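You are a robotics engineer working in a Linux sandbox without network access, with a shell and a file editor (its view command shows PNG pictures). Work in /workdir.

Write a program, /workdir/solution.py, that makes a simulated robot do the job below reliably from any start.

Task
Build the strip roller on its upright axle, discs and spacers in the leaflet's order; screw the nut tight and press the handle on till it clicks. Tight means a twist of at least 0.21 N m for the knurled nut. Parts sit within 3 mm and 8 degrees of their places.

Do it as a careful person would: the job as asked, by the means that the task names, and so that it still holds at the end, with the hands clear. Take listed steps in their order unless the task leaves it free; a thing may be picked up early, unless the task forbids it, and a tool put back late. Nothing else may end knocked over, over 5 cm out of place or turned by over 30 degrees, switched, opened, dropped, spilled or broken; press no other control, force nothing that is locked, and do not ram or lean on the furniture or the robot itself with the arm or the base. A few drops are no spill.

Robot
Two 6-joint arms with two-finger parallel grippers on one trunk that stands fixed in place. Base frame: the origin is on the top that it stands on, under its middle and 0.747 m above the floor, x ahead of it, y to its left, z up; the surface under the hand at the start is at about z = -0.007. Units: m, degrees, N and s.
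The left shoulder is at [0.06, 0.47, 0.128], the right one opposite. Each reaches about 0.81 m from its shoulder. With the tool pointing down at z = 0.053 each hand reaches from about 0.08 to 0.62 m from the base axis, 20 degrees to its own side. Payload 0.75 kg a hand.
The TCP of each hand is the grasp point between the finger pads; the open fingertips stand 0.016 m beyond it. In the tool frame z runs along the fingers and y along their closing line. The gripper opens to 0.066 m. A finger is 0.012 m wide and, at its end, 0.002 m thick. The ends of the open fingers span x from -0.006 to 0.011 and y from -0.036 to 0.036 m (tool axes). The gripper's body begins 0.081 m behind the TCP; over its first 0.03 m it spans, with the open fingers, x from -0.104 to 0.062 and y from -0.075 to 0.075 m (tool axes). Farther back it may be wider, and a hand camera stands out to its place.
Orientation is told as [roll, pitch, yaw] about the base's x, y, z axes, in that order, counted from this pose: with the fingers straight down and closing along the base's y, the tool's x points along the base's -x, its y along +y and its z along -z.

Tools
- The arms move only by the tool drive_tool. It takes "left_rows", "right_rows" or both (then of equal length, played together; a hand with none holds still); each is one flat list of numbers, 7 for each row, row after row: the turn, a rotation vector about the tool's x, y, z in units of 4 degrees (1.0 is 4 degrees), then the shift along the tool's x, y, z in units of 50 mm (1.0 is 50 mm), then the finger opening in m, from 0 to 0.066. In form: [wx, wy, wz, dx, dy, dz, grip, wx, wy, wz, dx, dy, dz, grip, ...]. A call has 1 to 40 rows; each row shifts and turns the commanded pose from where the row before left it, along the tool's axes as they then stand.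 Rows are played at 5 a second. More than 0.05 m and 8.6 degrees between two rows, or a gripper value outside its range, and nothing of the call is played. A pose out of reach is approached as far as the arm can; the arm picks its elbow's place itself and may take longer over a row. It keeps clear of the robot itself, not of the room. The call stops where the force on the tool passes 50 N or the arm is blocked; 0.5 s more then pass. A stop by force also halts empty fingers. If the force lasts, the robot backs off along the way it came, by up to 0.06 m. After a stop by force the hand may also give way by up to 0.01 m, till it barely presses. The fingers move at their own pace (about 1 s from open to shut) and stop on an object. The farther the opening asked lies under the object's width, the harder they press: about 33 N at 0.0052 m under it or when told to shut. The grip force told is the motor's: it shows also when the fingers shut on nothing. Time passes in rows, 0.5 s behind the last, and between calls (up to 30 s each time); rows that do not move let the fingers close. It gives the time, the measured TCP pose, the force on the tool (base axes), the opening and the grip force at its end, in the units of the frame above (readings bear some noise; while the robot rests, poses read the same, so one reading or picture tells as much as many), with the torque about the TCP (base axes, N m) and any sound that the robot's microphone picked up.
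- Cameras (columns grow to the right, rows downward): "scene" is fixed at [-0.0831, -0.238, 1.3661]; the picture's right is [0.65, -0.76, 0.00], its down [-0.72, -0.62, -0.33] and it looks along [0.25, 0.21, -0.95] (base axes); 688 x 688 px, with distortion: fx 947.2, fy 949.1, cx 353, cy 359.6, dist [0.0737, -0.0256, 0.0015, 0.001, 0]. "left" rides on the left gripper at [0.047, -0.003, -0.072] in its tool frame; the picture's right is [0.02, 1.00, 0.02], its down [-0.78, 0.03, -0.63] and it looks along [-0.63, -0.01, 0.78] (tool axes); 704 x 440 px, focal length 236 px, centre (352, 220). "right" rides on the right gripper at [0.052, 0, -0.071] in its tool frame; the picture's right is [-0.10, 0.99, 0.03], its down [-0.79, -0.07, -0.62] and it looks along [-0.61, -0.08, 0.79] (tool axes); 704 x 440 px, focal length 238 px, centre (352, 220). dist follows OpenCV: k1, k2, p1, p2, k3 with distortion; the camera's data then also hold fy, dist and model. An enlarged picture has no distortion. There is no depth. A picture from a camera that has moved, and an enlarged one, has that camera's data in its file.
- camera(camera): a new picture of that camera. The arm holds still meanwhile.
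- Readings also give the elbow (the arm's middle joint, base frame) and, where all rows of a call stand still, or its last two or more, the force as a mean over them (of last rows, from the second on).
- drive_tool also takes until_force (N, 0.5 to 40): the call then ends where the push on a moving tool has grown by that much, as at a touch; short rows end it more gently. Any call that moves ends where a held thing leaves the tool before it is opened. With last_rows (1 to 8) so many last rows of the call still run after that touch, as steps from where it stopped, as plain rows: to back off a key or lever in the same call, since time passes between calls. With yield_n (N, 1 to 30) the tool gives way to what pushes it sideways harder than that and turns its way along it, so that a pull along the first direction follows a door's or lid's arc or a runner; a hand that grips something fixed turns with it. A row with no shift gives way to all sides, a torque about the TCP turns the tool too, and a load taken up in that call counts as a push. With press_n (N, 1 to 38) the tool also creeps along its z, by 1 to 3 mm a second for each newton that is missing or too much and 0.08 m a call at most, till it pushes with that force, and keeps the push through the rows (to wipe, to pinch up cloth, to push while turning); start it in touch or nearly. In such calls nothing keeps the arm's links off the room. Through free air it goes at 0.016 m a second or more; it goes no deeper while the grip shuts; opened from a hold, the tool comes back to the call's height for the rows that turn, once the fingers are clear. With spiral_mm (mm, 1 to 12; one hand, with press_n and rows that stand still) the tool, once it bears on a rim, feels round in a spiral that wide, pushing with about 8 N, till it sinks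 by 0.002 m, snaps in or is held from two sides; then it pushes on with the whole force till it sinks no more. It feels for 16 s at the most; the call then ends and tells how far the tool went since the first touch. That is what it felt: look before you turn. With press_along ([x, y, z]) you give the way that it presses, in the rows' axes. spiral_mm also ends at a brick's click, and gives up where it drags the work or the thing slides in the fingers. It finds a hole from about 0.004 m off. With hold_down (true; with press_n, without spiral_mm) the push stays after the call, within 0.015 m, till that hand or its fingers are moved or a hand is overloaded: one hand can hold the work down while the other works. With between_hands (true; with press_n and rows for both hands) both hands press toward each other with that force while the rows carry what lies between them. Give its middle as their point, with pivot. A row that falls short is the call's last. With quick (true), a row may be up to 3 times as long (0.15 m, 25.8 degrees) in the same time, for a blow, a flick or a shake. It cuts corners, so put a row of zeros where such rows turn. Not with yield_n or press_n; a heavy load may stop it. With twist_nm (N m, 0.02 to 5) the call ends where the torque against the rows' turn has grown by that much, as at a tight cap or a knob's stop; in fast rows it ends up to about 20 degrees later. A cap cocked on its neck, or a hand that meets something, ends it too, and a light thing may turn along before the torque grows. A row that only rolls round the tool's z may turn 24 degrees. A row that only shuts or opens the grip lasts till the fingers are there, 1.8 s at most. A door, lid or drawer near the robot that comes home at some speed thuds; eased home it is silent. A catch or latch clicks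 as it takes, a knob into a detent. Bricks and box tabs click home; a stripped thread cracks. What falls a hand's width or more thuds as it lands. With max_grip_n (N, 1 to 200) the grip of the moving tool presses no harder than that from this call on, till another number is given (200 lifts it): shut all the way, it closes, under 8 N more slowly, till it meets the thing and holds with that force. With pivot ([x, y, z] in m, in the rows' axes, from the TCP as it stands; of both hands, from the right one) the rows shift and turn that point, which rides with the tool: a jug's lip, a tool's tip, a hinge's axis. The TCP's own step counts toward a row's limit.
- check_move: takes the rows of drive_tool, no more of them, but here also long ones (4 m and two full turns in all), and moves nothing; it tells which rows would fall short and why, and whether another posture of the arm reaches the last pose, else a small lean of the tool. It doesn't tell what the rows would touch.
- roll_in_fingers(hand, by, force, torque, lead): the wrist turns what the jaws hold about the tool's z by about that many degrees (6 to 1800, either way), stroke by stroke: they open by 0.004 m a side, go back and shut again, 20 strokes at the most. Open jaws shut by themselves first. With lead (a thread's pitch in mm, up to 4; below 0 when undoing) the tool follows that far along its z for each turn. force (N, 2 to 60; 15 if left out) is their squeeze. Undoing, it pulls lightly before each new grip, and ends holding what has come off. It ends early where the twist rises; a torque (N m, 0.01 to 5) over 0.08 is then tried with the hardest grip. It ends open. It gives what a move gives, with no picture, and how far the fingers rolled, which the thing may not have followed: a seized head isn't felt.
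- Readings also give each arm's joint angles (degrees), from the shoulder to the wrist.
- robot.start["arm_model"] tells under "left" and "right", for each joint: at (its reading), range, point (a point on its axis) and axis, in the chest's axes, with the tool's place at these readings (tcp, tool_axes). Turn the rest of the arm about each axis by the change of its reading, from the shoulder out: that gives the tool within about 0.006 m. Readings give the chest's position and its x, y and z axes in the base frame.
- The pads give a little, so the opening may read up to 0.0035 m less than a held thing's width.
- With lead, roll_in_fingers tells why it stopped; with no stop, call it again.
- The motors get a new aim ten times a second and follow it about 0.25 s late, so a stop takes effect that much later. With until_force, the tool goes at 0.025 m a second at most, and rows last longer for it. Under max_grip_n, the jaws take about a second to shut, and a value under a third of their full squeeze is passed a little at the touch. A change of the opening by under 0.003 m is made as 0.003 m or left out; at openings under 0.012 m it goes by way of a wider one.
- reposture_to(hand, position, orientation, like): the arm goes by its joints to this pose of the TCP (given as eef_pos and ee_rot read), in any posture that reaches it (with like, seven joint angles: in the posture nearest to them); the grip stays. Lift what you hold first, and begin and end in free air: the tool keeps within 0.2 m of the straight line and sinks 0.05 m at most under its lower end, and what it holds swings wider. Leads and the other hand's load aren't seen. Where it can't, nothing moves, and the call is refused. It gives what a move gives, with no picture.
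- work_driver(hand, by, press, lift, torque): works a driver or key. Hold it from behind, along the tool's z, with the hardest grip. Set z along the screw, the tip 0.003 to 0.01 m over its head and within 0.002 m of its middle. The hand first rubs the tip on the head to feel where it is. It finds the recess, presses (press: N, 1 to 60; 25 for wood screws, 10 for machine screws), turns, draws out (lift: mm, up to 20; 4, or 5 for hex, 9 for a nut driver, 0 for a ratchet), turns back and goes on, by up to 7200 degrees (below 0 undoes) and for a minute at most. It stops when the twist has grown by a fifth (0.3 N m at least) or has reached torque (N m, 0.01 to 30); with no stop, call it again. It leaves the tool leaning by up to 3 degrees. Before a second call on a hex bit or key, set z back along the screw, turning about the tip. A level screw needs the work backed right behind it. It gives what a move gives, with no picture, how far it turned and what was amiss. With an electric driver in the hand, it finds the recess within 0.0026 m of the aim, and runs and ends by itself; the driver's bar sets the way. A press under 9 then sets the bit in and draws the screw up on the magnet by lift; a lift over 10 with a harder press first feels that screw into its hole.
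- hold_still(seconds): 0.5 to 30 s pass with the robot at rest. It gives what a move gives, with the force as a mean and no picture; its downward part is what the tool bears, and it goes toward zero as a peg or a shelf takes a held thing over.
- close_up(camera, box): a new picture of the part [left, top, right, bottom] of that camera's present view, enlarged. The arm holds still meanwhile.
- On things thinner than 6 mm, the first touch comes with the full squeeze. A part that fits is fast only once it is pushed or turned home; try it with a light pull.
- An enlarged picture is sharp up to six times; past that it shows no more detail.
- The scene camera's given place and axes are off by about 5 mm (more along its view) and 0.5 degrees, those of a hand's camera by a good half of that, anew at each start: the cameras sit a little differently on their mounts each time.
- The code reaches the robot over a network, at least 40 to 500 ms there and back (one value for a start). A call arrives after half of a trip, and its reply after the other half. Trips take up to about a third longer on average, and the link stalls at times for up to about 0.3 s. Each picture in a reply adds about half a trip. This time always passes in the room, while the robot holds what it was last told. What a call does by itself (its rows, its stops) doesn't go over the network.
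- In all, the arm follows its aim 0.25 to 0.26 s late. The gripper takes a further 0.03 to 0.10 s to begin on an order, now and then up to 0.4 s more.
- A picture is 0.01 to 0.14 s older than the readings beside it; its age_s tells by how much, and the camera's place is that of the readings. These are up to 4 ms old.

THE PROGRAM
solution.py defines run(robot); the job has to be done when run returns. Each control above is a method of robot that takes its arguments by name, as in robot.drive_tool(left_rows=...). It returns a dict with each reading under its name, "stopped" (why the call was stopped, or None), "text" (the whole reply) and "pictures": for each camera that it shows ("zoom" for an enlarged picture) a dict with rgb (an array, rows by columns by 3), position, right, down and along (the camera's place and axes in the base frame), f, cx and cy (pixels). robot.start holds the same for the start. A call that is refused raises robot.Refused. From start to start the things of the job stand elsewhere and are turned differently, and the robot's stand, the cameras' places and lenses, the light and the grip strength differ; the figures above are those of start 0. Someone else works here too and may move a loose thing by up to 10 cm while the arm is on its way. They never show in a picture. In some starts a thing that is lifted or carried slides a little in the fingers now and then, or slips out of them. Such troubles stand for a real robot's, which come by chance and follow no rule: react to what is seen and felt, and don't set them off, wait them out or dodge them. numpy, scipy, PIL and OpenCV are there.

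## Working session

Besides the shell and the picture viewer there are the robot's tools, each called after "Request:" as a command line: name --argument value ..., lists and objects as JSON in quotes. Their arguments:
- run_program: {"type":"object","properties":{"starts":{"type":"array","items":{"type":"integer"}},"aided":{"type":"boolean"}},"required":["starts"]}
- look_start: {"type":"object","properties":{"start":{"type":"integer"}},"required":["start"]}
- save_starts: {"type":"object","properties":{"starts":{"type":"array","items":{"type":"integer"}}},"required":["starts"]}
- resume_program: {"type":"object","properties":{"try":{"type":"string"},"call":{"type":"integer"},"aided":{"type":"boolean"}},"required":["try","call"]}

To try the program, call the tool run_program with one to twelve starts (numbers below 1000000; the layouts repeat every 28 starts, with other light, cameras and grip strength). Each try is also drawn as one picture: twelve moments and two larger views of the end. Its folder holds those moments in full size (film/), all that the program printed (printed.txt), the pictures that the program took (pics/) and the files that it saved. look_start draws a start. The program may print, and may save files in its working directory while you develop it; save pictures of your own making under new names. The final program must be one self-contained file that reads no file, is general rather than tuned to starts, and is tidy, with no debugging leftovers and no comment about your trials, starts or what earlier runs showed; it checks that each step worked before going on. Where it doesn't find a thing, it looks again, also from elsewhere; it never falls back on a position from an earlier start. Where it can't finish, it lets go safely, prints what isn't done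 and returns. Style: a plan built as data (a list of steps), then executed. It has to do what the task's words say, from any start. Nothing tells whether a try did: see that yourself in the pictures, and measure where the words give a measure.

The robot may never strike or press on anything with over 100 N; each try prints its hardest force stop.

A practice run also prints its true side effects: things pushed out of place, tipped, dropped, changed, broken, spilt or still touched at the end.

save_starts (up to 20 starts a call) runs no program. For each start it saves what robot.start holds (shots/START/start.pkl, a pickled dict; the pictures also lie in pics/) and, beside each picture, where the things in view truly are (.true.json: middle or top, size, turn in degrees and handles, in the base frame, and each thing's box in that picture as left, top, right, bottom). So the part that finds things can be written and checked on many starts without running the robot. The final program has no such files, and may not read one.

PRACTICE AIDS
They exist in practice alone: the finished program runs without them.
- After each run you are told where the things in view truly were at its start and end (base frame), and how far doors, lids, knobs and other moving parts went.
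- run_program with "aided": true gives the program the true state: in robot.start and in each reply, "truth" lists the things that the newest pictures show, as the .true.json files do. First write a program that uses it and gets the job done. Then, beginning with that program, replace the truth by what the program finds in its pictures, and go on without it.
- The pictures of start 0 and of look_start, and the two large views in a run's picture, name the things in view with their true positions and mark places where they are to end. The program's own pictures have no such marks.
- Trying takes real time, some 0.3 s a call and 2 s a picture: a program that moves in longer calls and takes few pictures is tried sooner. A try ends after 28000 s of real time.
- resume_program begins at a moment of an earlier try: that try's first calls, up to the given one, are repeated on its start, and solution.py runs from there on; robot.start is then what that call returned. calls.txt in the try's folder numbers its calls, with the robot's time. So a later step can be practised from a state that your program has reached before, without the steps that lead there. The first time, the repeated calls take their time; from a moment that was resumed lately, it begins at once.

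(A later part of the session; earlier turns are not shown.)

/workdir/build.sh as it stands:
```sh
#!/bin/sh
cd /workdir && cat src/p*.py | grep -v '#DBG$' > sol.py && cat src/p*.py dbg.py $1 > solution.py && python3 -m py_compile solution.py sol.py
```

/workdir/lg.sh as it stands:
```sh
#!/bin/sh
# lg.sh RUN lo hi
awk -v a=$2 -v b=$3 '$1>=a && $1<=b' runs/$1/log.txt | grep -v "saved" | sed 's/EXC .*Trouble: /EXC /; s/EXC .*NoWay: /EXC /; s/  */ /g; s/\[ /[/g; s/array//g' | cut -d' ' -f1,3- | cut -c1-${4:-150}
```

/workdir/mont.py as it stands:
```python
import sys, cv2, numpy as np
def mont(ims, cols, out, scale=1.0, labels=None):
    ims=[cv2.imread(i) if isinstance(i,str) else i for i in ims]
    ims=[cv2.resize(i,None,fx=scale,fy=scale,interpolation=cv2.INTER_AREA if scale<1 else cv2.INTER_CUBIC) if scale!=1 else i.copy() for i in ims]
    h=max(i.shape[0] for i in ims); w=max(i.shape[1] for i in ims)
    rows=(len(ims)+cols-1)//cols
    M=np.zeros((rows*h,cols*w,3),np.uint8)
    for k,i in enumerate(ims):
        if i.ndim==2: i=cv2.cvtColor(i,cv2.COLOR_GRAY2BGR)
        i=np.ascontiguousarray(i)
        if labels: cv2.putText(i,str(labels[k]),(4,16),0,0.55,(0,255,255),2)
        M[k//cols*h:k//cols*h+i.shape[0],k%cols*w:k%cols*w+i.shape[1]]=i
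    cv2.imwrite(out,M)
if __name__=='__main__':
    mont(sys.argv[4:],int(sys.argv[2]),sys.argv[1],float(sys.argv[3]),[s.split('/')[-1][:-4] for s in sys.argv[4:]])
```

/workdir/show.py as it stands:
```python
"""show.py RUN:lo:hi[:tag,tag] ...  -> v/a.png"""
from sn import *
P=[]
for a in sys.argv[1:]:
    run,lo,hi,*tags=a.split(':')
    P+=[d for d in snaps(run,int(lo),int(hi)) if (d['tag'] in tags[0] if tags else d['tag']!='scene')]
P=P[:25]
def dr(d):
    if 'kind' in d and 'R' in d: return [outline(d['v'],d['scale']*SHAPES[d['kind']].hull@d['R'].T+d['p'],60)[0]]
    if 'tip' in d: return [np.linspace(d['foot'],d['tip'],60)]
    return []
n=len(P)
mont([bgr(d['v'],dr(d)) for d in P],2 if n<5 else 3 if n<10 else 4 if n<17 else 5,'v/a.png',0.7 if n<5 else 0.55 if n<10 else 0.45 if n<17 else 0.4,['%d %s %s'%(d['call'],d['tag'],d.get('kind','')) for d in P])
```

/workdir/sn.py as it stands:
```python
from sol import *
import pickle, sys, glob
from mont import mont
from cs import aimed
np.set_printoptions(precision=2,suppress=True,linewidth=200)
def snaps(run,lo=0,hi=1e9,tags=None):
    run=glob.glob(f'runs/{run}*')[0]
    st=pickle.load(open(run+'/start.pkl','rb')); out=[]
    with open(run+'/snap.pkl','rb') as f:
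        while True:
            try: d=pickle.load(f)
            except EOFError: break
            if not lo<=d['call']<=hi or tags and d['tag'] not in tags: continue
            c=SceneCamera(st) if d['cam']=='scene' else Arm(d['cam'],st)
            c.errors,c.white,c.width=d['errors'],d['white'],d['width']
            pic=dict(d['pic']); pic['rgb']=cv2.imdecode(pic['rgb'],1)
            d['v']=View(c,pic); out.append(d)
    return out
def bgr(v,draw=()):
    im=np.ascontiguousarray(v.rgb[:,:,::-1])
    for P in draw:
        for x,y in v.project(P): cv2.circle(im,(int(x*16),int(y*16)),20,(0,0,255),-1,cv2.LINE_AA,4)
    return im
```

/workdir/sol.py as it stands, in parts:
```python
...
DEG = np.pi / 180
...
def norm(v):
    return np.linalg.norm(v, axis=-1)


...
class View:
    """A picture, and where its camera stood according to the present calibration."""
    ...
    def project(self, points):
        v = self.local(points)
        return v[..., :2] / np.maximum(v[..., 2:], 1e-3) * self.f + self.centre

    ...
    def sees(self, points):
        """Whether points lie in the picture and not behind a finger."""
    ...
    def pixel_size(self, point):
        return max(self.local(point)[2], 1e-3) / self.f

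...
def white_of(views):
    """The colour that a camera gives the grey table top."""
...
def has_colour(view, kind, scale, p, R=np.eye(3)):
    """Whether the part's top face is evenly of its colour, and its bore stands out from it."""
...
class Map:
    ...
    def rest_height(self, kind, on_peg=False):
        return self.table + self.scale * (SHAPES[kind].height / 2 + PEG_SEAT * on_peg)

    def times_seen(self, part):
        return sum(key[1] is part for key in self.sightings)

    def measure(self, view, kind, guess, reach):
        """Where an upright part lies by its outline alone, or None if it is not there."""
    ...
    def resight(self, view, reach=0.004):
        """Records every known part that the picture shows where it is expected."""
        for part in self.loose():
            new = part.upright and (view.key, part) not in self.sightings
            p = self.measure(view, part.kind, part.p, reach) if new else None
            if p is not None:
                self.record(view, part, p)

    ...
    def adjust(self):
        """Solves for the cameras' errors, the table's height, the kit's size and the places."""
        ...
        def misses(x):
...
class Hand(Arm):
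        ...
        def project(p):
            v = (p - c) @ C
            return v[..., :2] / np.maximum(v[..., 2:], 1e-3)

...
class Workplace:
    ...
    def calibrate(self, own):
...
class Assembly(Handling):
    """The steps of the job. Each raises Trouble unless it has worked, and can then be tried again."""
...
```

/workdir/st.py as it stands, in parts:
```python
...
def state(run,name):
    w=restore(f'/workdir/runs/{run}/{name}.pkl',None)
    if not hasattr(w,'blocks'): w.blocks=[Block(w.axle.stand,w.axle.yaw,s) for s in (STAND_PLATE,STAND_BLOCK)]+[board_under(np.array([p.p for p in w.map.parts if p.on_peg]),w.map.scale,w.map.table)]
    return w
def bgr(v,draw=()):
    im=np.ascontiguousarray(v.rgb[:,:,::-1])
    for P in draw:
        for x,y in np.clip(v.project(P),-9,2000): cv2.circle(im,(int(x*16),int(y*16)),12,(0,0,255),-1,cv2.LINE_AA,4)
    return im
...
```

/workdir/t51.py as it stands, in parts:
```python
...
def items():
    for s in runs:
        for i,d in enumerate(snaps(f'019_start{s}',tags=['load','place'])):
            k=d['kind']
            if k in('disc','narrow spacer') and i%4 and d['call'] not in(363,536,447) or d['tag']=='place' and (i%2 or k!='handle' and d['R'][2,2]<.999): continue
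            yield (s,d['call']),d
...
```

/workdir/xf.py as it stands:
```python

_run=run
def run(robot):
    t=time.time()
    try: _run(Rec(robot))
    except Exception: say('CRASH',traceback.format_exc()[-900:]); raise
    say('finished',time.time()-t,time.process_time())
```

```bash
cd /workdir && ./build.sh xf.py && sed -n 1,134p src/p7*.py; sed -n '60,135p' src/p3*.py
```

```text
# ----------------------------------------------------------------------------- finding stray parts

UPRIGHT = np.eye(3)[None]
LYING = np.array([lying(yaw) for yaw in np.arange(0, 180, 10) * DEG])
TILTED = np.array([about(2, yaw) @ about(1, tilt) for tilt in np.arange(15, 76, 15) * DEG
                   for yaw in np.linspace(0, 2 * np.pi, int(24 * np.sin(tilt)), endpoint=False)])
ANY_WAY = np.vstack([UPRIGHT, LYING, TILTED])
LEDGES = (0.0, 0.01, 0.022, STAND_BLOCK[2])  # the heights of what a part may have come to rest on


class Searching(Workplace):
    """Finds parts that have been moved or have fallen."""

    def half_height(self, kind):
        return self.map.scale * SHAPES[kind].height / 2

    def vacant(self, kind, places):
        """Whether places are on the table, and apart from the axle, the known parts and, but for a disc, the pegs."""
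        taken = [part.p for part in self.map.parts if part.there or part.on_peg and kind != "disc"]
        return on_table(places) & (cKDTree(np.array([self.axle.foot] + taken)[:, :2]).query(places[..., :2])[0] > 0.019)

    def ground(self, points, margin=0.0):
        """The height of what is beneath points: the table, the board or the stand."""
        return self.map.table + np.max([block.height_at(points, margin) for block in self.blocks], axis=0)

    def lift_of(self, kind, p, R, margin):
        """How far a part in this pose would be above the ground."""
        points = Part(kind, p, R).points(self.map.scale)
        return np.min(points[:, 2] - self.ground(points, margin))

    def stray_rings(self, view, kind):
        """Poses in which a picture shows an upright ring that is not on the map, with their scores."""
        scale, top = self.map.scale, self.map.rest_height(kind) + self.half_height(kind)
        rings = ring_candidates(view, [(kind, scale, top + ledge) for ledge in LEDGES if not SHAPES[kind].square])
        return ranked((p, np.eye(3), score) for _, _, p, score in rings
                      if self.vacant(kind, p) and has_colour(view, kind, scale, p))

    def search(self, kind, last_seen=None):
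        """Looks for a part where the fixed camera hints at one, around where it was last seen, and then all over."""
        self.park()
        rings, changes = [], []
        for view, earlier in zip(self.scene_views(), self.overview):
            snap('scene', view)  #DBG
            rings += self.stray_rings(view, kind)
            for area in changed_areas(view, earlier, self.map.table + 0.01):
                changes += [pose for pose in self.seek_resting(view, kind, area) if pose[2] > 0.4]
        last_seen = np.r_[(self.axle.stand if last_seen is None else last_seen)[:2], self.map.table + 0.01]
        say('search', kind, last_seen * 1e3, *[[(p[:2] * 1e3, round(float(score), 2)) for p, _, score in ranked(h)[:3]] for h in (rings, changes)])  #DBG

        def in_order(hints):
            return [hint[0] for hint in sorted(hints, key=lambda hint: max(norm(hint[0] - last_seen), 0.1) - hint[2])]

        rings, changes = in_order(rings), in_order(changes)
        grid = box_points([0.1, -0.4, last_seen[2]], [0.55, 0.5, last_seen[2]], 0.115)
        spots = [*rings[:4], *changes[:1], last_seen, *(last_seen + circle(0.08, 0.0, 5)), *rings[4:12], *changes[1:6],
                 *sorted(grid, key=lambda p: norm(p - last_seen))]
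        for k, spot in enumerate(spots):
            if all(norm(spot - other) > 0.03 for other in spots[:k]) and self.inspect(kind, spot):
                return
        raise Trouble(f"a {kind} is nowhere to be seen")

    def seek_resting(self, view, kind, places):
        """The poses in which a picture best shows a part that stands, and one that lies, at any of the places."""
        places = np.c_[places[:, :2], self.ground(places)][self.vacant(kind, places)]
        for turns, height in ((UPRIGHT, self.half_height(kind)), (LYING, self.map.scale * SHAPES[kind].radius)):
            yield from seek_part([view], kind, self.map.scale, places + height * Z, turns)

    def fit_stray(self, views, kind, poses):
        """The best possible fit begun at any of the poses. A part is taken to lie level unless it clearly does not."""
        def fit(starts, turns):
            p, R, _ = fit_closely(views, kind, self.map.scale, starts, np.eye(3) * 0.01, turns)
            # Each picture is judged by itself, as the cameras' places never quite agree.
            each = [fit_closely([view], kind, self.map.scale, [(p, R)], np.eye(3) * 0.002)[2] for view in views]
            return p, R, np.mean(each) * (self.lift_of(kind, p, R, -0.005) > -0.012 / len(views))

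        p, R, support = fit(poses, np.eye(3) * 0.2)
        resting = fit([(p, np.eye(3) if abs(R[2, 2]) > 0.7 else lying(bearing_of(R[:, 2])))], [0.2 * Z])
        return resting if resting[2] > support - 0.08 else (p, R, support)

    def spot_strays(self, view, kind, spot, reach):
        """Yields the poses near a spot in which one picture may show a part, the level ones first."""
        scale, poses, given = self.map.scale, [], []
        for middle in spot + box_points([-reach, -reach, 0], [reach, reach, 0], 0.06):
            poses += self.seek_resting(view, kind, middle + box_points([-0.03, -0.03, 0], [0.03, 0.03, 0], 0.003))
        fits = [fit_closely([view], kind, scale, [pose], *ON_THE_LEVEL)
                for pose in self.stray_rings(view, kind)[:3] + ranked(poses)[:6]]
        for p, R, support in ranked(fits)[:4]:
            new = all(norm(p - old) > 0.02 for old in given)
            if new and support > 0.6 and self.lift_of(kind, p, R, -0.005) > -0.005:
                given.append(p)
                yield p, R, support
        level = np.r_[spot[:2], self.map.table + 0.008] + box_points([-0.06, -0.06, 0], [0.06, 0.06, 0], 0.003)
        places = np.vstack([level[self.vacant(kind, level)] + ledge * Z for ledge in LEDGES])
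        if len(places):
            p, R, support = self.fit_stray([view], kind, seek_part([view], kind, scale, places, ANY_WAY, 6))
            if support > 0.6:
                yield p, R, support

    def inspect(self, kind, spot):
        """Looks closely for a part near a spot, and tells whether one was found."""
        hand = self.go_to_see(self.hands, spot, 0.22, lambda sight, _: -sight[:, 2], 0.07)
        if not hand:
            return False
        view = hand.look(around(spot, 0.085))
        snap('seek', view, kind=kind, spot=spot); say('  seek', spot * 1e3)  #DBG
        return any(self.confirm(hand, kind, view, *pose[:2]) for pose in self.spot_strays(view, kind, spot, 0.09))

    def confirm(self, hand, kind, first, p, R):
        """Looks from another side at what a picture showed, and puts the part on the map if both agree."""
        def merit(sight, _):
            return 0.3 * abs(sight @ R[:, 2]) - abs(sight @ unit(p - first.c) - 0.8)

        if not self.go_to_see([hand], p, 0.16, merit, 0.04):
            return False
        part = self.locate(kind, [first, hand.look(around(p, 0.07))], p, R)
        self.map.parts += [part] if part else []
        return part is not None

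    def locate(self, kind, views, p, R):
        """The part that two pictures show near a pose, or None."""
        along = box_points([-0.0025, -0.0025, -0.035], [0.0025, 0.0025, 0.035], 0.0025) @ swing(Z, p - views[0].c).T
        poses = [(p, R), *itertools.islice(self.spot_strays(views[1], kind, p, 0.03), 1),
                 *seek_part(views, kind, self.map.scale, p + along, ANY_WAY, 5)]
        p, R, support = self.fit_stray(views, kind, poses)
        rival = max([self.fit_stray(views, other, [(p, R)])[2] for other in LOOK_ALIKES
                     if kind in LOOK_ALIKES and other != kind], default=0.0)
        floating = self.lift_of(kind, p, R, 0.005) > 0.006
        for view in views: snap('found', view, kind=kind, p=p, R=R, scale=self.map.scale)  #DBG
        say('  found', p * 1e3, R[:, 2] * 100, support, rival, self.lift_of(kind, p, R, 0.005) * 1e3)  #DBG
        if support < max(0.8 if floating else 0.65, rival) or not self.vacant(kind, p):
            return None
        on_peg = kind == "disc" and abs(p[2] - self.map.rest_height(kind, True)) < 0.003 and has_peg(views[0], p)
    def record(self, view, part, p, kind=None):
        v, blur, shape = view.local(p), view.pixel_size(p), SHAPES[kind or part.kind]
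        doubts = (np.hypot(0.25 * blur, 0.00025) / norm(v),
                  np.hypot(0.5 * blur + 1500 * blur ** 2, 0.00005 + shape.ripple) / shape.radius)
        self.sightings[view.key, part] = (view.carrier, np.r_[view.reading, v / (self.scale * shape.radius), doubts])
        part.hues.append(np.median(yellowness(face_tones(view, part.kind, self.scale, p))))

    def resight(self, view, reach=0.004):
        """Records every known part that the picture shows where it is expected."""
        for part in self.loose():
            new = part.upright and (view.key, part) not in self.sightings
            p = self.measure(view, part.kind, part.p, reach) if new else None
            if p is not None:
                self.record(view, part, p)

    def lock_on(self, view, doubt, least):
        """Records known parts in a picture from a camera that is not calibrated yet."""
        parts = [part for part in self.loose() if part.kind != "collar" and part.upright]
        marks = [(part.p + 0.004 * Z, "orange", 7e-5) if part.kind == "disc"
                 else (part.p, SHAPES[part.kind].colour, 6e-4) for part in parts]
        pairs = align_to_blobs(view, marks, doubt)
        for k, ray in pairs.items() if len(pairs) >= least else ():
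            guess = view.c + ray * norm(marks[k][0] - view.c) + parts[k].p - marks[k][0]
            p = self.measure(view, parts[k].kind, guess, 0.004)
            if p is not None:
                self.record(view, parts[k], p)

    def discover(self, view):
        """Finds discs on their pegs, and rings that stand on the table, anywhere in a picture."""
        scales = [self.scale] if self.scale_doubt < 0.05 else [0.95, 1.0, 1.05]
        wanted = [(kind, s, self.rest_height(kind, kind == "disc") + SHAPES[kind].height / 2)
                  for kind in KIT if kind != "handle" for s in (scales if kind == "disc" else [self.scale])]
        found = []
        for kind, s, guess, _ in sorted(ring_candidates(view, wanted), key=lambda c: -c[3]):
            steep = unit(view.c - guess)[2] > 0.4
            if not steep or any(norm(guess - part.p) < 0.02 for part in found) or not has_colour(view, kind, s, guess):
                continue
            peg = kind == "disc"
            if peg and not has_peg(view, guess):
                continue
            p = self.measure(view, kind, guess, 0.002)
            if p is None:
                continue
            place = view.on_plane(view.project(p), self.rest_height(kind, peg))
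            known = [part for part in self.loose() if norm(part.p - place) < 0.015
                     and (part.kind == kind or {part.kind, kind} == set(LOOK_ALIKES))]
            part = known[0] if known else Part(kind, place, on_peg=peg)
            if not known:
                self.parts.append(part)
            self.record(view, part, p, kind)
            found.append(part)

    def sort_out(self):
        """Drops false finds beyond the kit's numbers, and tells the nut from the narrow spacers."""
        for kinds in (["disc"], ["wide spacer"], ["collar"], LOOK_ALIKES):
            parts = sorted((part for part in self.parts if part.kind in kinds), key=self.times_seen, reverse=True)
            for k, part in enumerate(parts):
                if k >= sum(KIT[kind] for kind in kinds) or self.times_seen(part) < 3:
                    self.parts.remove(part)
        alike = sorted((part for part in self.parts if part.kind in LOOK_ALIKES), key=lambda part: part.hue)
        for part in alike:
            part.kind = "narrow spacer"
        if len(alike) > 1 and alike[-1].hue > alike[-2].hue + 0.1 or len(alike) == sum(map(KIT.get, LOOK_ALIKES)):
            alike[-1].kind = "nut"

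    def adjust(self):
        """Solves for the cameras' errors, the table's height, the kit's size and the places."""
        parts = [part for part in self.parts if self.times_seen(part)]
        if not parts:
            return
        index = {part: k for k, part in enumerate(parts)}
        lifts = np.array([SHAPES[part.kind].height / 2 + PEG_SEAT * part.on_peg for part in parts])
        radii = np.array([[SHAPES[part.kind].radius] for part in parts])
        groups = []
        for carrier in self.carriers:
            own = [(index[part], row) for (_, part), (c, row) in self.sightings.items()
```

Request:
run_program --starts '[148,106]' --aided true

```text
start 148: the program ran to its end; ended at 1932 s after 961 calls; force stops 0; side effects: none; picture: runs/028_start148/film.png
truly, at the start (base frame, m): end collar middle [0.286, -0.043, -0.001], turned 124.0 degrees; fluted disc middle [0.267, 0.12, 0.016], turned -103.0 degrees; wide spacer middle [0.129, -0.194, 0.007], turned 64.0 degrees; fluted disc middle [0.261, 0.196, 0.016], turned -89.0 degrees; narrow spacer middle [0.37, -0.133, 0.001], turned -25.0 degrees; fluted disc middle [0.258, 0.273, 0.016], turned -99.0 degrees; narrow spacer middle [0.483, -0.157, 0.001], turned 177.0 degrees; fluted disc middle [0.347, 0.123, 0.016], turned 107.0 degrees; wide spacer middle [0.438, -0.138, 0.007], turned -115.0 degrees; fluted disc middle [0.343, 0.2, 0.016], turned 105.0 degrees; narrow spacer middle [0.317, -0.084, 0.001], turned -45.0 degrees; fluted disc middle [0.338, 0.279, 0.016], turned 100.0 degrees; narrow spacer middle [0.219, 0.05, 0.001], turned 108.0 degrees; fluted disc middle [0.428, 0.131, 0.016], turned 110.0 degrees; end collar middle [0.442, -0.024, -0.001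], turned -7.0 degrees; knurled nut middle [0.451, 0.032, 0.0], turned -117.0 degrees
truly, at the end (base frame, m): end collar middle [0.381, -0.043, 0.079], turned -169.0 degrees; fluted disc middle [0.382, -0.043, 0.133], turned -88.0 degrees; wide spacer middle [0.382, -0.043, 0.165], turned 142.0 degrees; fluted disc middle [0.382, -0.043, 0.15], turned -111.0 degrees; fluted disc middle [0.382, -0.043, 0.215], turned 129.0 degrees; fluted disc middle [0.381, -0.043, 0.086], turned 129.0 degrees; wide spacer middle [0.382, -0.043, 0.101], turned 143.0 degrees; fluted disc middle [0.382, -0.043, 0.198], turned -149.0 degrees; narrow spacer middle [0.382, -0.043, 0.124], turned 24.0 degrees; fluted disc middle [0.382, -0.043, 0.18], turned -163.0 degrees; narrow spacer middle [0.382, -0.043, 0.206], turned 46.0 degrees; fluted disc middle [0.382, -0.043, 0.116], turned -172.0 degrees; end collar middle [0.382, -0.043, 0.222], turned -131.0 degrees; knurled nut middle [0.382, -0.043, 0.231], turned 101.0 degrees; roller handle middle [0.382, -0.043, 0.271], turned -88.0 degrees; press barrel middle [0.49, -0.545, 0.056], turned -129.0 degrees
make room around axle: the collar is no longer where it was
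make room around axle: the collar is no longer where it was
The strip roller is built.

start 106: the program ran to its end; ended at 1573 s after 828 calls; force stops 0; side effects: none; picture: runs/028_start106/film.png
truly, at the start (base frame, m): end collar middle [0.287, 0.007, -0.003], turned -145.0 degrees; fluted disc middle [0.237, 0.08, 0.015], turned -95.0 degrees; wide spacer middle [0.416, 0.01, 0.006], turned -131.0 degrees; fluted disc middle [0.236, 0.162, 0.015], turned -92.0 degrees; narrow spacer middle [0.157, -0.082, 0.0], turned 94.0 degrees; fluted disc middle [0.236, 0.24, 0.015], turned -76.0 degrees; narrow spacer middle [0.435, -0.183, 0.0], turned 164.0 degrees; fluted disc middle [0.319, 0.078, 0.015], turned -91.0 degrees; wide spacer middle [0.267, -0.348, 0.006], turned -109.0 degrees; fluted disc middle [0.32, 0.159, 0.015], turned 62.0 degrees; narrow spacer middle [0.305, -0.17, 0.0], turned 73.0 degrees; fluted disc middle [0.32, 0.241, 0.015], turned -76.0 degrees; narrow spacer middle [0.22, -0.187, 0.0], turned 62.0 degrees; fluted disc middle [0.405, 0.079, 0.015], turned 99.0 degrees; end collar middle [0.43, -0.054, -0.003], turned -97.0 degrees; knurled nut middle [0.168, -0.015, -0.001], turned -13.0 degrees
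truly, at the end (base frame, m): end collar middle [0.348, -0.047, 0.231], turned -106.0 degrees; fluted disc middle [0.349, -0.047, 0.138], turned -148.0 degrees; wide spacer middle [0.349, -0.047, 0.172], turned 29.0 degrees; fluted disc middle [0.349, -0.048, 0.188], turned -124.0 degrees; narrow spacer middle [0.349, -0.048, 0.215], turned -20.0 degrees; fluted disc middle [0.349, -0.047, 0.224], turned 151.0 degrees; narrow spacer middle [0.349, -0.047, 0.147], turned 112.0 degrees; fluted disc middle [0.348, -0.047, 0.089], turned -69.0 degrees; wide spacer middle [0.349, -0.047, 0.104], turned 28.0 degrees; fluted disc middle [0.349, -0.047, 0.157], turned -172.0 degrees; narrow spacer middle [0.349, -0.047, 0.129], turned -27.0 degrees; fluted disc middle [0.349, -0.047, 0.206], turned 15.0 degrees; narrow spacer middle [0.349, -0.047, 0.197], turned -59.0 degrees; fluted disc middle [0.349, -0.047, 0.12], turned 124.0 degrees; knurled nut middle [0.349, -0.047, 0.242], turned 147.0 degrees; roller handle middle [0.349, -0.047, 0.283], turned -178.0 degrees
The strip roller is built.
```

```bash
cd /workdir && ./lg.sh 028_start148 0 340 120 | head -60; echo; grep -n "pick" runs/028_start106/log.txt | awk '$NF<12' | sed 's/  */ /g'; ./lg.sh 028_start106 150 200 100; OMP_NUM_THREADS=1 python3 show.py 028_start148:150:320:place,found; ls runs/027_start148 runs/027_start148/pics | wc -l
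```

```text
124 calibrated left 13 [0.4 1. 12.7] 1.03 -2.89
159 calibrated right 13 [0.5 1. 12.4] 1.03 -3.42
159 draw collar [444.5 -24. 0.7] right 120.0 [21.2 -21.2 0. ] 5.49
161 place [-0. 0. -0.5] 0.94
167 hooked [0.7 -0.4 3.6] [3.3 3.8 2.4]
168 drawn [0.8 0.2 3.5] [-13.9 -7.3 1.7]
171 place [-14.3 13.8 -0.2] 0.31
171 EXC the collar is no longer where it was
182 search collar [465.6 -45.2 6.6] [(([265.8, -66.7]), 0.89), (([409.4, 108.3]), 0.48), (([244.8, 246.3]), 0.48)] [(([2
184 seek [265.8 -66.7 52.7]
187 seek [423.4 -11.2 0.7]
190 found [449.6 -27.8 -0.3] [0. 0. 100.] 0.83 0.0 -0.98
190 draw collar [449.6 -27.8 -0.3] right 110.0 [21.2 -21.2 0. ] 6.89
193 place [-0.2 0.8 0.2] 0.92
199 hooked [0.8 0.7 5.7] [-0.2 0.7 3.4]
200 drawn [0.9 1.5 5.3] [-7.5 -3.6 2. ]
203 place [-16.1 13. 0.1] 0.3
203 EXC the collar is no longer where it was
214 search collar [470.5 -48.2 6.6] [(([265.8, -66.7]), 0.89), (([409.4, 108.3]), 0.48), (([244.8, 246.3]), 0.48)] [(([1
216 seek [265.8 -66.7 52.7]
219 seek [423.4 -11.2 0.7]
222 found [449.5 -27.4 0.5] [0. 0. 100.] 0.87 0.0 -0.17
222 draw collar [449.5 -27.4 0.5] right 110.0 [27.7 -11.5 0. ] 6.96
224 place [-0.2 0.4 -0.6] 0.94
232 hooked [0.5 0.3 2.4] [3.2 1.4 3.2]
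233 drawn [-2.1 2.4 2.6] [-14. -8.2 1.5]
236 place [-5.7 3.7 0.1] 0.94
236 pick collar [471.4 -34.8 -0. ] right 120.0 30.0 51 5.91
238 place [0.1 -0.2 -0.1] 0.93
245 place [0.2 0. 0.5] 0.97
245 at [0.5 0.9 -0.3] [2.9 3.1 2.8]
249 load [0.2 -0.1 -0.2] [-0. 0.3 0. ] 0.97 31.4
249 set down collar [160. 103.6 0.7] 19.69
252 load [0.1 -0. -0.1] [0.1 0. -0. ] 0.9 31.4
257 pick collar [288.6 -43.6 0.7] right 340.0 35.0 51 18.77
259 place [0.4 -0.3 -0.2] 0.93
265 place [-0.1 0.1 0.2] 0.97
265 at [-0. -0.5 -0. ] [1.6 1.9 -1.4]
269 load [-1.4 -0.1 0.8] [0.3 -0.4 -0.2] 0.96 31.4
275 axle True 4 [0.2 0.7 0. ] [384.2 -43.3 260.9] [-0.2 -0.1]
277 load [-0.1 0. 0.1] [0. -0. -0.] 0.95 31.4
280 lower [1.5 -0.6 1. ] [8.3 9.6 3.3] [0.3 -0.6 0.7 0.3 -0.3 -0. ]
281 load [0.1 -0. -0.1] [-0.1 -0. 0. ] 0.94 31.4
282 lower 108.79 [-0.5 -0.9 4.1] [1.9 1. 4.1] [-0.3 1. 0.5 0. -0.5 0.4]
286 seat [-0.4 -0.3 -1.6] 0.82 0.0
286 pick disc [349.6 122.7 17.7] right 30.0 35.0 66 17.75
288 place [-0.3 -0.2 -0.1] 0.95
292 place [0.1 -0.2 -0.3] 0.98
292 at [0.2 -0.3 0.2] [-4.2 -11.8 2. ]
296 load [-0.6 -0.2 -0.5] [0. 0. -0.] 0.93 55.0
300 axle True 2 [0.1 0.3 0. ] [384.3 -43. 260.3] [-0.2 -0.1]
302 load [0. -0. -0.] [0. 0. -0.] 0.93 54.7
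305 lower [1.4 -1.1 1.3] [8.3 10.3 3.8] [0.1 -0.6 0.7 0.4 -0.4 -0.2]
306 load [0. -0. -0.] [0. 0. -0.] 0.92 54.7
307 lower 102.71 [1.1 -1. 2.9] [1.6 0.9 3.9] [-0.2 0.8 0.6 0.4 -0.3 0.1]
311 seat [-0.5 -0.8 -0.2] 0.88 0.0
311 pick wide spacer [440.2 -138.5 8.9] right 140.0 35.0 45 18.73
313 place [-0.3 -0. 0. ] 0.98
319 place [-0.1 0. 0.1] 0.96
319 at [0.1 0.1 -0.1] [-13.8 -7.4 2.4]

102:386 736s pick wide spacer [420.9 9.8 8.1] left 240.0 30.0 46 10.05
181:572 1055s pick collar [291.4 7.6 -0.6] right 320.0 35.0 53 8.21
160 calibrated right 13 [0.6 1.7 3.2] 1.09 -4.96
160 pick collar [433.7 -54.5 -0.6] right 140.0 20.0 53 12.03
162 place [-0.5 0.3 -0.9] 0.91
168 place [0.1 -0.3 0.6] 0.95
168 at [0. -0.4 0. ] [15. 12.5 -1.6]
172 load [0.2 0.4 0. ] [0.4 0.7 -0.1] 0.89 33.4
179 axle True 4 [0.6 4.7 0. ] [352.6 -47.3 274.2] [-0.1 0. ]
181 load [-0.1 -0. 0.1] [-0. 0. -0.] 0.87 33.3
184 lower [0. 0.9 -0.7] [8.3 13.1 6.7] [-0. -0.9 0.8 -0.1 -0.4 0.1]
185 load [-0. -0. 0.] [0. -0. -0.] 0.9 33.1
186 lower 84.07 [1.7 0. -2.3] [6.1 10.2 3.2] [-0.2 -0.7 0.2 -0. 0.3 0.5]
187 drive_tool ['heard: thud']
189 seat [1. 1.2 -2.5] 0.85 0.0
189 pick disc [324.4 78.1 17.3] right 20.0 35.0 66 19.29
191 place [0.1 -0.1 -0.4] 0.95
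196 place [-0.3 -0.1 0. ] 0.96
196 at [-0.6 -0.1 0.4] [-0.1 1.2 3.6]
200 load [-1.1 0.5 0.1] [0. -0.2 -0. ] 0.84 58.2
445
```

View /workdir/v/a.png

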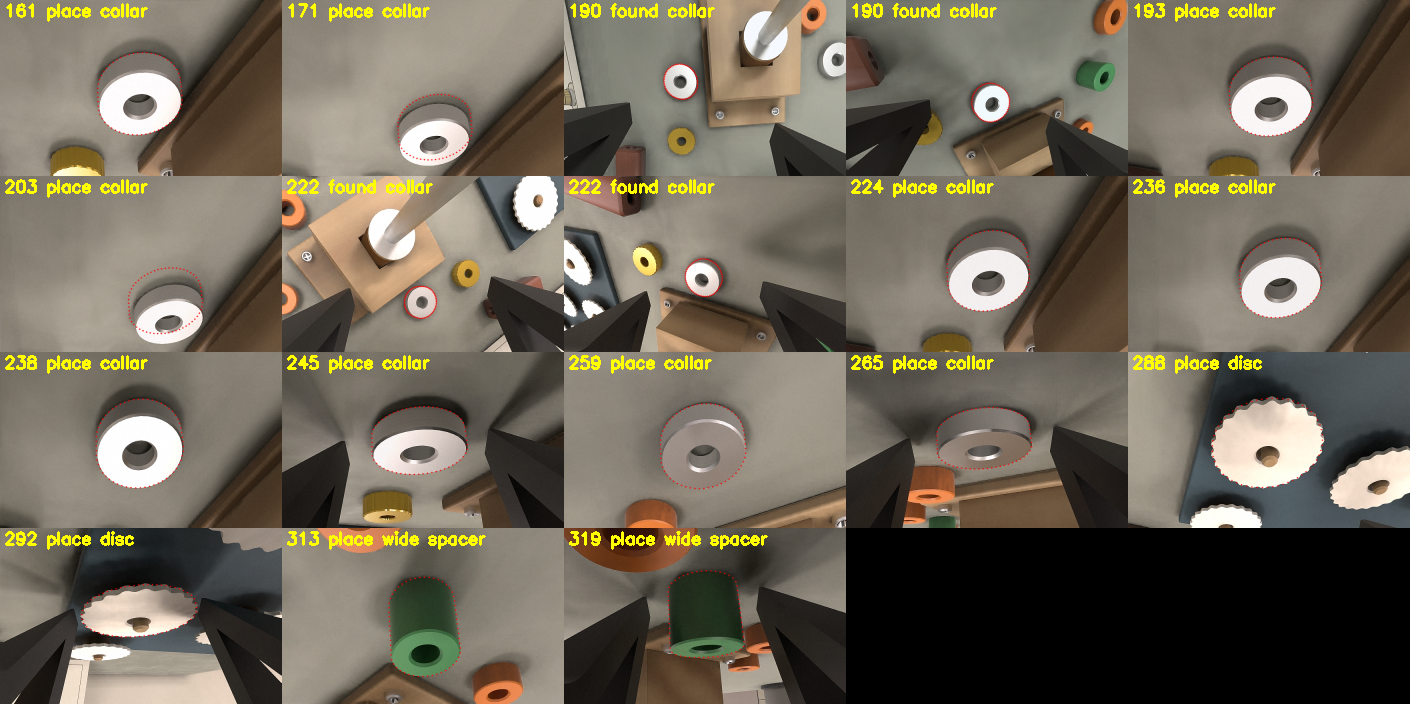

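```bash
cd /workdir && ls runs/027_start148/pics | grep png | head -60 | tr '\n' ' '; cat runs/027_start148/pics/$(ls runs/027_start148/pics | grep zoom.json | head -1); cat runs/027_start148/pics/$(ls runs/027_start148/pics | grep left.json | sed -n 2p); sed -n '30,60p;135,175p' src/p3*.py; grep -n -A26 "^class View" src/p2*.py;  grep -n -A32 "^def ring_candidates" src/p2*.py; grep -n -A22 "^def has_colour" src/p2*.py
```

```text
000_left.png 000_right.png 000_scene.png 007_zoom.png 008_zoom.png 009_zoom.png 010_zoom.png 011_zoom.png 012_zoom.png 013_zoom.png 014_zoom.png 015_zoom.png 017_left.png 020_left.png 022_left.png 025_left.png 027_left.png 029_left.png 032_left.png 034_left.png 036_left.png 039_left.png 041_left.png 044_left.png 046_left.png 048_left.png 051_left.png 053_left.png 056_left.png 059_left.png 061_left.png 064_right.png 066_right.png 068_right.png 071_right.png 073_right.png 075_right.png 078_right.png 080_right.png 082_right.png 085_right.png 087_right.png 089_right.png 092_right.png 094_right.png 096_right.png 099_right.png 101_right.png 104_right.png 107_right.png 110_left.png 114_left.png 115_zoom.png 118_left.png 120_left.png 121_zoom.png 126_left.png 128_left.png 129_zoom.png 132_left.png {"position": [-0.2111, -0.5599, 1.1743], "right": [0.7467, -0.6651, 0.0], "down": [-0.5487, -0.616, -0.5652], "along": [0.376, 0.4221, -0.8249], "f": 2485.6, "cx": 934.4, "cy": 905.4, "age_s": 0.042}{"position": [0.2977, 0.5114, 0.4205], "right": [-0.3227, 0.9465, -0.0031], "down": [0.7993, 0.2742, 0.5348], "along": [0.5071, 0.17, -0.845], "f": 250.5, "cx": 352.0, "cy": 220.0, "age_s": 0.024}class Map:
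    """The parts on the table and the cameras' errors, adjusted together to all sightings."""

    def __init__(self, carriers):
        self.carriers = carriers
        self.parts, self.sightings = [], {}
        self.table, self.scale, self.scale_doubt = -0.005, 1.0, 0.1

    def loose(self, kind=None):
        return [part for part in self.parts if part.there and kind in (None, part.kind)]

    def rest_height(self, kind, on_peg=False):
        return self.table + self.scale * (SHAPES[kind].height / 2 + PEG_SEAT * on_peg)

    def times_seen(self, part):
        return sum(key[1] is part for key in self.sightings)

    def measure(self, view, kind, guess, reach):
        """Where an upright part lies by its outline alone, or None if it is not there."""
        if not view.sees(guess) or view.pixel_size(guess) > 0.2 * SHAPES[kind].radius:
            return None
        ray = unit(guess - view.c)
        side = unit(np.cross(ray, Z + 1e-3 * X))
        depth = norm(guess - view.c) * self.scale_doubt + reach
        shifts = [2 * reach * side, 2 * reach * np.cross(ray, side), depth * ray]
        p, _, support = fit_part([view], kind, self.scale, guess, np.eye(3), reach, shifts)
        if support > 0.72 and abs((p - guess) @ ray) < 1.5 * depth and has_colour(view, kind, self.scale, p):
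            return p
        return None

    def record(self, view, part, p, kind=None):
            own = [(index[part], row) for (_, part), (c, row) in self.sightings.items()
                   if c is carrier and part in index]
            if own:
                groups.append((carrier, *map(np.array, zip(*own))))
        cuts = np.cumsum([len(c.spread) for c in self.carriers])
        spread = np.concatenate([c.spread for c in self.carriers] + [[0.01, 0.05], np.full(2 * len(parts), 0.05)])
        prior = np.concatenate([c.prior for c in self.carriers] + [[-0.005, 1.0]] + [part.p[:2] for part in parts])

        def misses(x):
            *errors, rest = np.split(prior + x * spread, cuts)
            for carrier, values in zip(self.carriers, errors):
                carrier.errors = values
            self.table, self.scale = rest[:2]
            places = np.c_[rest[2:].reshape(-1, 2), self.table + self.scale * lifts]
            out = []
            for carrier, which, rows in groups:
                c, C = carrier.camera_pose(rows[:, :6])
                v, seen = ((places[which] - c)[:, None] @ C)[:, 0], rows[:, 6:9] * self.scale * radii[which]
                out.append(np.c_[(unit(v) - unit(seen)) / rows[:, 9:10], np.log(norm(v) / norm(seen)) / rows[:, 10]])
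            return np.vstack(out), places

        x = np.concatenate([c.errors for c in self.carriers] + [[self.table, self.scale], prior[cuts[-1] + 2:]])
        x = (x - prior) / spread
        for _ in range(12):
            miss = misses(x)[0]
            J = np.array([(misses(x + 1e-4 * d)[0] - miss).ravel() for d in np.eye(len(x))]).T * 1e4
            usual = np.concatenate([np.full(len(m), max(2.0, np.median(norm(m))))
                                    for m in np.split(miss, np.cumsum([len(g[1]) for g in groups])[:-1])])
            w = np.repeat(1 / (1 + (norm(miss) / usual) ** 2), 4)
            step = np.linalg.solve(J.T * w @ J + np.eye(len(x)), -J.T @ (w * miss.ravel()) - x)
            x = x + step
            if np.abs(step).max() < 0.005:
                break
        self.misses = misses(x)[0]  #DBG
        for part, p in zip(parts, misses(x)[1]):
            part.p = p


def has_peg(view, p):
    spots = np.vstack([circle(0.002, z, 8) for z in (0.002, 0.005)]) + p
    return colour_mask(view.sample(view.project(spots)) * 1.5, "orange").mean() > 0.4
66:class View:
67-    """A picture, and where its camera stood according to the present calibration."""
68-
69-    def __init__(self, carrier, picture):
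70-        self.carrier, self.picture, self.key = carrier, picture, object()
71-        self.reading = carrier.reading_of(picture)
72-        self.rgb = np.asarray(picture["rgb"])
73-        self.f = picture["f"]
74-        self.centre = np.array([picture["cx"], picture["cy"]]) - 0.5
75-        self.size = np.array(self.rgb.shape[1::-1])
76-        self.width = carrier.width
77-        self.update()
78-
79-    def update(self):
80-        self.c, self.C = self.carrier.camera_pose(self.reading)
81-        return self
82-
83-    @property
84-    def tool(self):
85-        return self.carrier.forward(self.carrier.joints_at(self.reading))
86-
87-    def local(self, points):
88-        return (points - self.c) @ self.C
89-
90-    def project(self, points):
91-        v = self.local(points)
92-        return v[..., :2] / np.maximum(v[..., 2:], 1e-3) * self.f + self.centre
352:def ring_candidates(view, wanted):
353-    """Places where two concentric circles show, for each wanted (kind, scale, top height)."""
354-    cell = 0.001
355-    xs, ys = (np.arange(a, b, cell, dtype=np.float32) for a, b in zip(TABLE_LOW, TABLE_HIGH))
356-    coarse = view.shows(view.project(np.dstack(np.meshgrid(xs[::10], ys[::10], 0.0, indexing="ij"))))
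357-    if coarse.sum() < 20:
358-        return
359-    xs, ys = (v[10 * k.min():10 * k.max() + 10] for v, k in zip((xs, ys), np.nonzero(coarse)))
360-    pixels = view.project(np.dstack(np.meshgrid(xs, ys, 0.0, indexing="ij")))
361-    image = cv2.GaussianBlur(view.sample(pixels)[..., 0], (0, 0), 0.6)
362-    gx, gy = np.gradient(image)
363-    weight = view.shows(pixels, 2) / (gx ** 2 + gy ** 2 + 0.012 ** 2)
364-    for kind, scale, top in wanted:
365-        shape = SHAPES[kind]
366-        grow = scale * view.c[2] / (view.c[2] - top) / cell
367-        half = int(shape.radius * grow) + 4
368-        i, j = np.mgrid[-half:half + 1, -half:half + 1]
369-        bands = [np.exp(-0.5 * ((np.hypot(i, j) - r * grow) / 0.7) ** 2) for r in (shape.radius, shape.bore)]
370-        kernel = sum(b / b.sum() for b in bands) / 2 * np.exp(2j * np.arctan2(j, i))
371-        score = (cv2.filter2D((gx ** 2 - gy ** 2) * weight, -1, kernel.real)
372-                 + cv2.filter2D(2 * gx * gy * weight, -1, kernel.imag))
373-        for a, b in np.argwhere((score > 0.42) & (score == cv2.dilate(score, np.ones((21, 21))))):
374-            yield kind, scale, view.on_plane(pixels[a, b], top) - scale * shape.height / 2 * Z, score[a, b]
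375-
376-
377-def yellowness(tones):
378-    """0 for red, 1 for yellow, whatever the brightness."""
379-    red, blue = np.exp(tones[..., 1]), np.exp(tones[..., 1] / 2 - tones[..., 2])
380-    return (1 - blue) / np.maximum(red - blue, 1e-3)
381-
382-
383-def face_tones(view, kind, scale, p, R=np.eye(3)):
384-    shape = SHAPES[kind]
389:def has_colour(view, kind, scale, p, R=np.eye(3)):
390-    """Whether the part's top face is evenly of its colour, and its bore stands out from it."""
391-    shape = SHAPES[kind]
392-    face = face_tones(view, kind, scale, p, R)
393-    middle = np.median(face, axis=0)
394-    inside = np.vstack([circle(k * shape.bore, shape.height / 2, 12) for k in (0.3, 0.7)])
395-    bore = view.sample(view.project(scale * inside @ R.T + p))
396-    uneven, contrast = (np.percentile(norm(t - middle), 75) for t in (face, bore))
397-    uneven -= 0.2 * norm(middle[1:])  # blur bleeds a strong colour into what is around it
398-    return colour_mask(face, shape.colour).mean() > 0.8 and uneven < 0.15 and contrast > max(0.06, 1.5 * uneven)
399-
400-
401-def align_to_blobs(view, marks, doubt):
402-    """Pairs known coloured places with patches in a picture whose camera may be turned by doubt.
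403-
404-    marks holds (point, colour, area in square metres); the result maps their indices to rays.
405-    """
406-    seen = [(colour, b) for colour in ("orange", "green") for b in blobs(view, colour)]
407-    if len(seen) < 2 or len(marks) < 2:
408-        return {}
409-    rays = view.rays([b.mean(axis=0) for _, b in seen])
410-    solid = np.array([len(b) for _, b in seen]) * (rays @ view.C[:, 2]) ** 3 / view.f ** 2
411-    offsets = np.array([m[0] for m in marks]) - view.c
```

```bash
cd /workdir && cat > t61.py <<'E'
"""replay the survey of an unlogged run: t61.py RUN START_PKL_RUN"""
from st import *
import json
def load(f):
    d=json.load(open(f[:-4]+'.json')); d={k:np.array(v) if isinstance(v,list) else v for k,v in d.items()}
    d['rgb']=cv2.imread(f)[:,:,::-1].copy(); return d
def replay(run,other):
    class Rb: start=pickle.load(open(f'runs/{other}/start.pkl','rb'))
    w=Assembly(Rb); F=[f for f in sorted(glob.glob(f'runs/{run}/pics/*.png'),key=lambda f:int(f.split('/')[-1].split('_')[0])) if '/000_' not in f]
    own={w.scene:[View(w.scene,load(f)) for f in F[:9]],w.hands[0]:[View(w.hands[0],load(f)) for f in F[9:28]],w.hands[1]:[View(w.hands[1],load(f)) for f in F[28:47]]}
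    for c,v in own.items(): c.white=white_of(v); w.views+=v
    def dump(t):
        print(t)
        for p in w.map.parts:
            if p.kind!='disc': print('  ',p.kind,p.p*1e3,[sum(k[1] is p and v[0] is c for k,v in w.map.sightings.items()) for c in w.map.carriers])
    so=w.map.sort_out
    def f(): dump('before'); so()
    w.map.sort_out=f
    w.calibrate(own); dump('after')
    return w,own,F
if __name__=='__main__':
    w,own,F=replay(*sys.argv[1:3])
    ims=[];p=np.array([.4445,-.024,w.map.rest_height('collar')])
    for v in w.views:
        if v.sees(p):
            x,y=v.project(p).astype(int); r=int(.04/v.pixel_size(p)); im=cv2.copyMakeBorder(bgr(v),r,r,r,r,0)[y:y+2*r,x:x+2*r]
            ims.append((cv2.resize(im,(160,160),interpolation=cv2.INTER_CUBIC),'%s %d%d'%(v.carrier.name[0],has_colour(v,'collar',w.map.scale,p),w.map.measure(v,'collar',p,.002) is not None)))
    mont([i[0] for i in ims],8,'v/a.png',1,[i[1] for i in ims])
E
OMP_NUM_THREADS=1 python3 t61.py 027_start148 028_start148
```

```text
before
   collar [288.9 -47.1  -1.1] [1, 11, 10]
   narrow spacer [319.2 -87.6   1. ] [1, 11, 13]
   narrow spacer [222.4  46.    1. ] [1, 11, 6]
   narrow spacer [ 372.7 -136.9    1. ] [2, 6, 17]
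   wide spacer [ 131.1 -197.3    7.2] [1, 8, 6]
   wide spacer [ 440.2 -143.     7.2] [1, 6, 16]
   narrow spacer [ 485.8 -161.7    1. ] [1, 6, 16]
   nut [453.9  27.4   0.5] [0, 13, 9]
   collar [443.9 -26.6  -1.1] [0, 2, 0]
   collar [-22.8 -34.5  -1.1] [0, 1, 0]
   collar [455.2  -6.   -1.1] [0, 0, 3]
after
   collar [288.4 -46.6  -0.7] [1, 11, 10]
   narrow spacer [318.7 -87.1   1.3] [1, 11, 13]
   narrow spacer [222.   46.5   1.3] [1, 11, 6]
   narrow spacer [ 372.2 -136.3    1.3] [2, 6, 17]
   wide spacer [ 130.7 -196.7    7.6] [1, 8, 6]
   wide spacer [ 439.6 -142.5    7.6] [1, 6, 16]
   narrow spacer [ 485.2 -161.2    1.3] [1, 6, 16]
   nut [453.4  27.8   0.8] [0, 13, 9]
   collar [454.7  -5.6  -0.7] [0, 0, 3]
```

View /workdir/v/a.png

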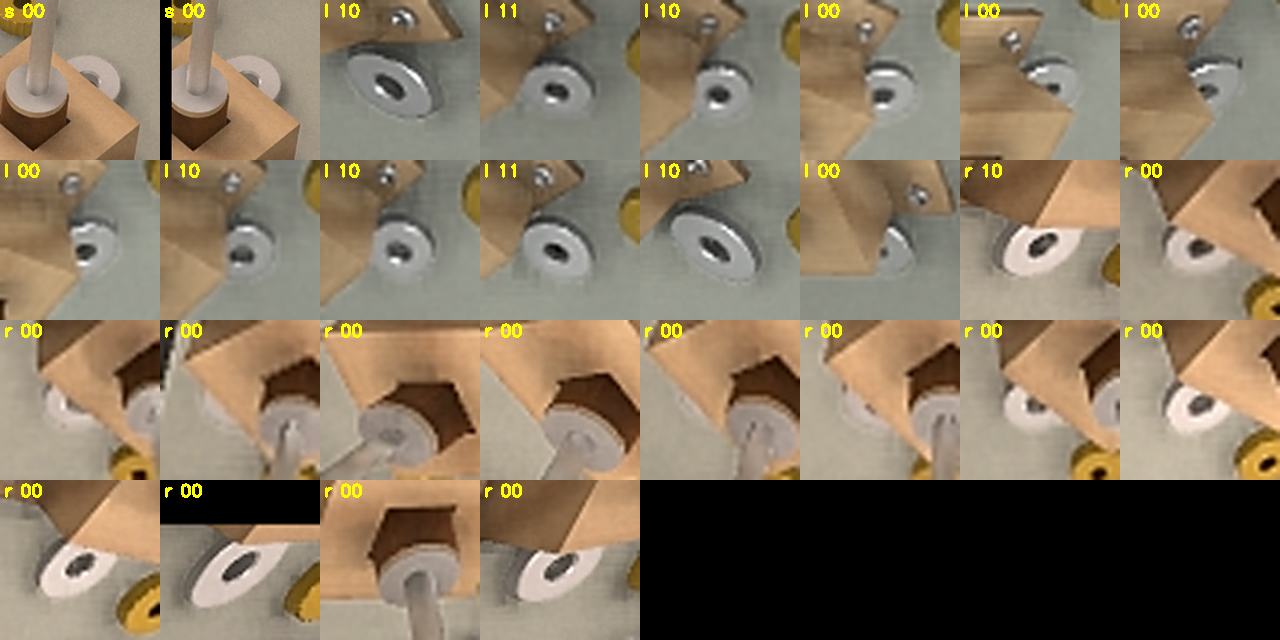

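```bash
cd /workdir && cat >> t61.py <<'E'
def closely(w,F):
    k=47
    for hand in w.hands:
        for n in range(1,13):
            v=View(hand,load(F[k])); assert hand.name in F[k]; k+=1
            for reach in (0.004, 0.008) if n < 6 else (0.003,): w.map.resight(v,reach)
            if n%2==0: w.map.resight(View(hand,load(F[k]))); k+=1; w.map.adjust()
        print(hand.name,np.percentile(norm(w.map.misses[:, :3]), [50, 90, 99]),round(w.map.scale,3),round(w.map.table*1e3,1))
    for h in w.hands: print(h.name,h.errors[:6]/DEG,h.errors[-3:]*1e3)
    return k
E
cat > t62.py <<'E'
from t61 import *
w,own,F=replay(*sys.argv[1:3]); closely(w,F)
for p in w.map.parts:
    if p.kind!='disc': print('  ',p.kind,p.p*1e3,w.map.times_seen(p))
w=state(sys.argv[2],'s0')
for h in w.hands: print('aided',h.name,h.errors[:6]/DEG,h.errors[-3:]*1e3)
E
export OMP_NUM_THREADS=1 OPENBLAS_NUM_THREADS=1; python3 t62.py 027_start106 028_start106 | grep -v "narrow\|nut"; grep -v "camera\|close_up\|drive_tool$" runs/027_start106/calls.txt | head
```

```text
before
   wide spacer [417.1   9.8   9.2] [2, 15, 7]
   wide spacer [ 268.8 -346.4    9.2] [1, 3, 8]
   collar [288.1   6.9   0.4] [0, 15, 13]
   collar [430.3 -54.2   0.4] [0, 5, 9]
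   collar [ 367.4 -142.2    0.4] [0, 2, 0]
   collar [-19.1 -37.1   0.4] [0, 1, 0]
   collar [415.5 -99.7   0.4] [0, 1, 0]
   collar [379.7   8.3   0.4] [0, 0, 2]
   collar [410.2  -7.9   0.4] [0, 0, 2]
after
   wide spacer [417.1   9.9   9.2] [2, 15, 7]
   wide spacer [ 268.8 -346.3    9.2] [1, 3, 8]
   collar [288.1   7.    0.4] [0, 15, 13]
   collar [430.3 -54.1   0.4] [0, 5, 9]
left [0.5 1.6 3. ] 1.092 -6.5
right [0.6 1.8 3. ] 1.087 -5.7
left [ 0.1 -0.  -0.5 -0.6  0.  -3.6] [ 4.8  1.9 -5.1]
right [ 0.6  0.  -0.2 -2.  -0.4 -2.1] [-2.9  0.6 -3. ]
   wide spacer [420.9   8.7   7.3] 35
   wide spacer [ 270.8 -348.8    7.3] 17
   collar [291.4   6.2  -1.4] 39
   collar [434.  -55.6  -1.4] 16
aided left [-0.1 -0.  -0.5 -0.7  0.1 -3.6] [ 4.8  1.8 -5.4]
aided right [ 0.4 -0.1 -0.2 -2.  -0.3 -2.2] [-3.1  0.6 -3.2]
```

```bash
cd /workdir && cat > t63.py <<'E'
"""t63.py RUN lo hi cols : montage of a run's own pictures by order index"""
import sys,glob,cv2
from mont import mont
run,lo,hi,cols=sys.argv[1],*map(int,sys.argv[2:5])
F=sorted(glob.glob(f'runs/{run}/pics/*.png'),key=lambda f:int(f.split('/')[-1].split('_')[0]))
print(len(F))
mont([cv2.resize(cv2.imread(f),(704,440)) for f in F[lo:hi]],cols,'v/a.png',2.0/cols,['%d'%k for k in range(lo,hi)][:len(F)-lo])
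E
python3 t63.py 027_start106 86 186 10
```

```text
261
```

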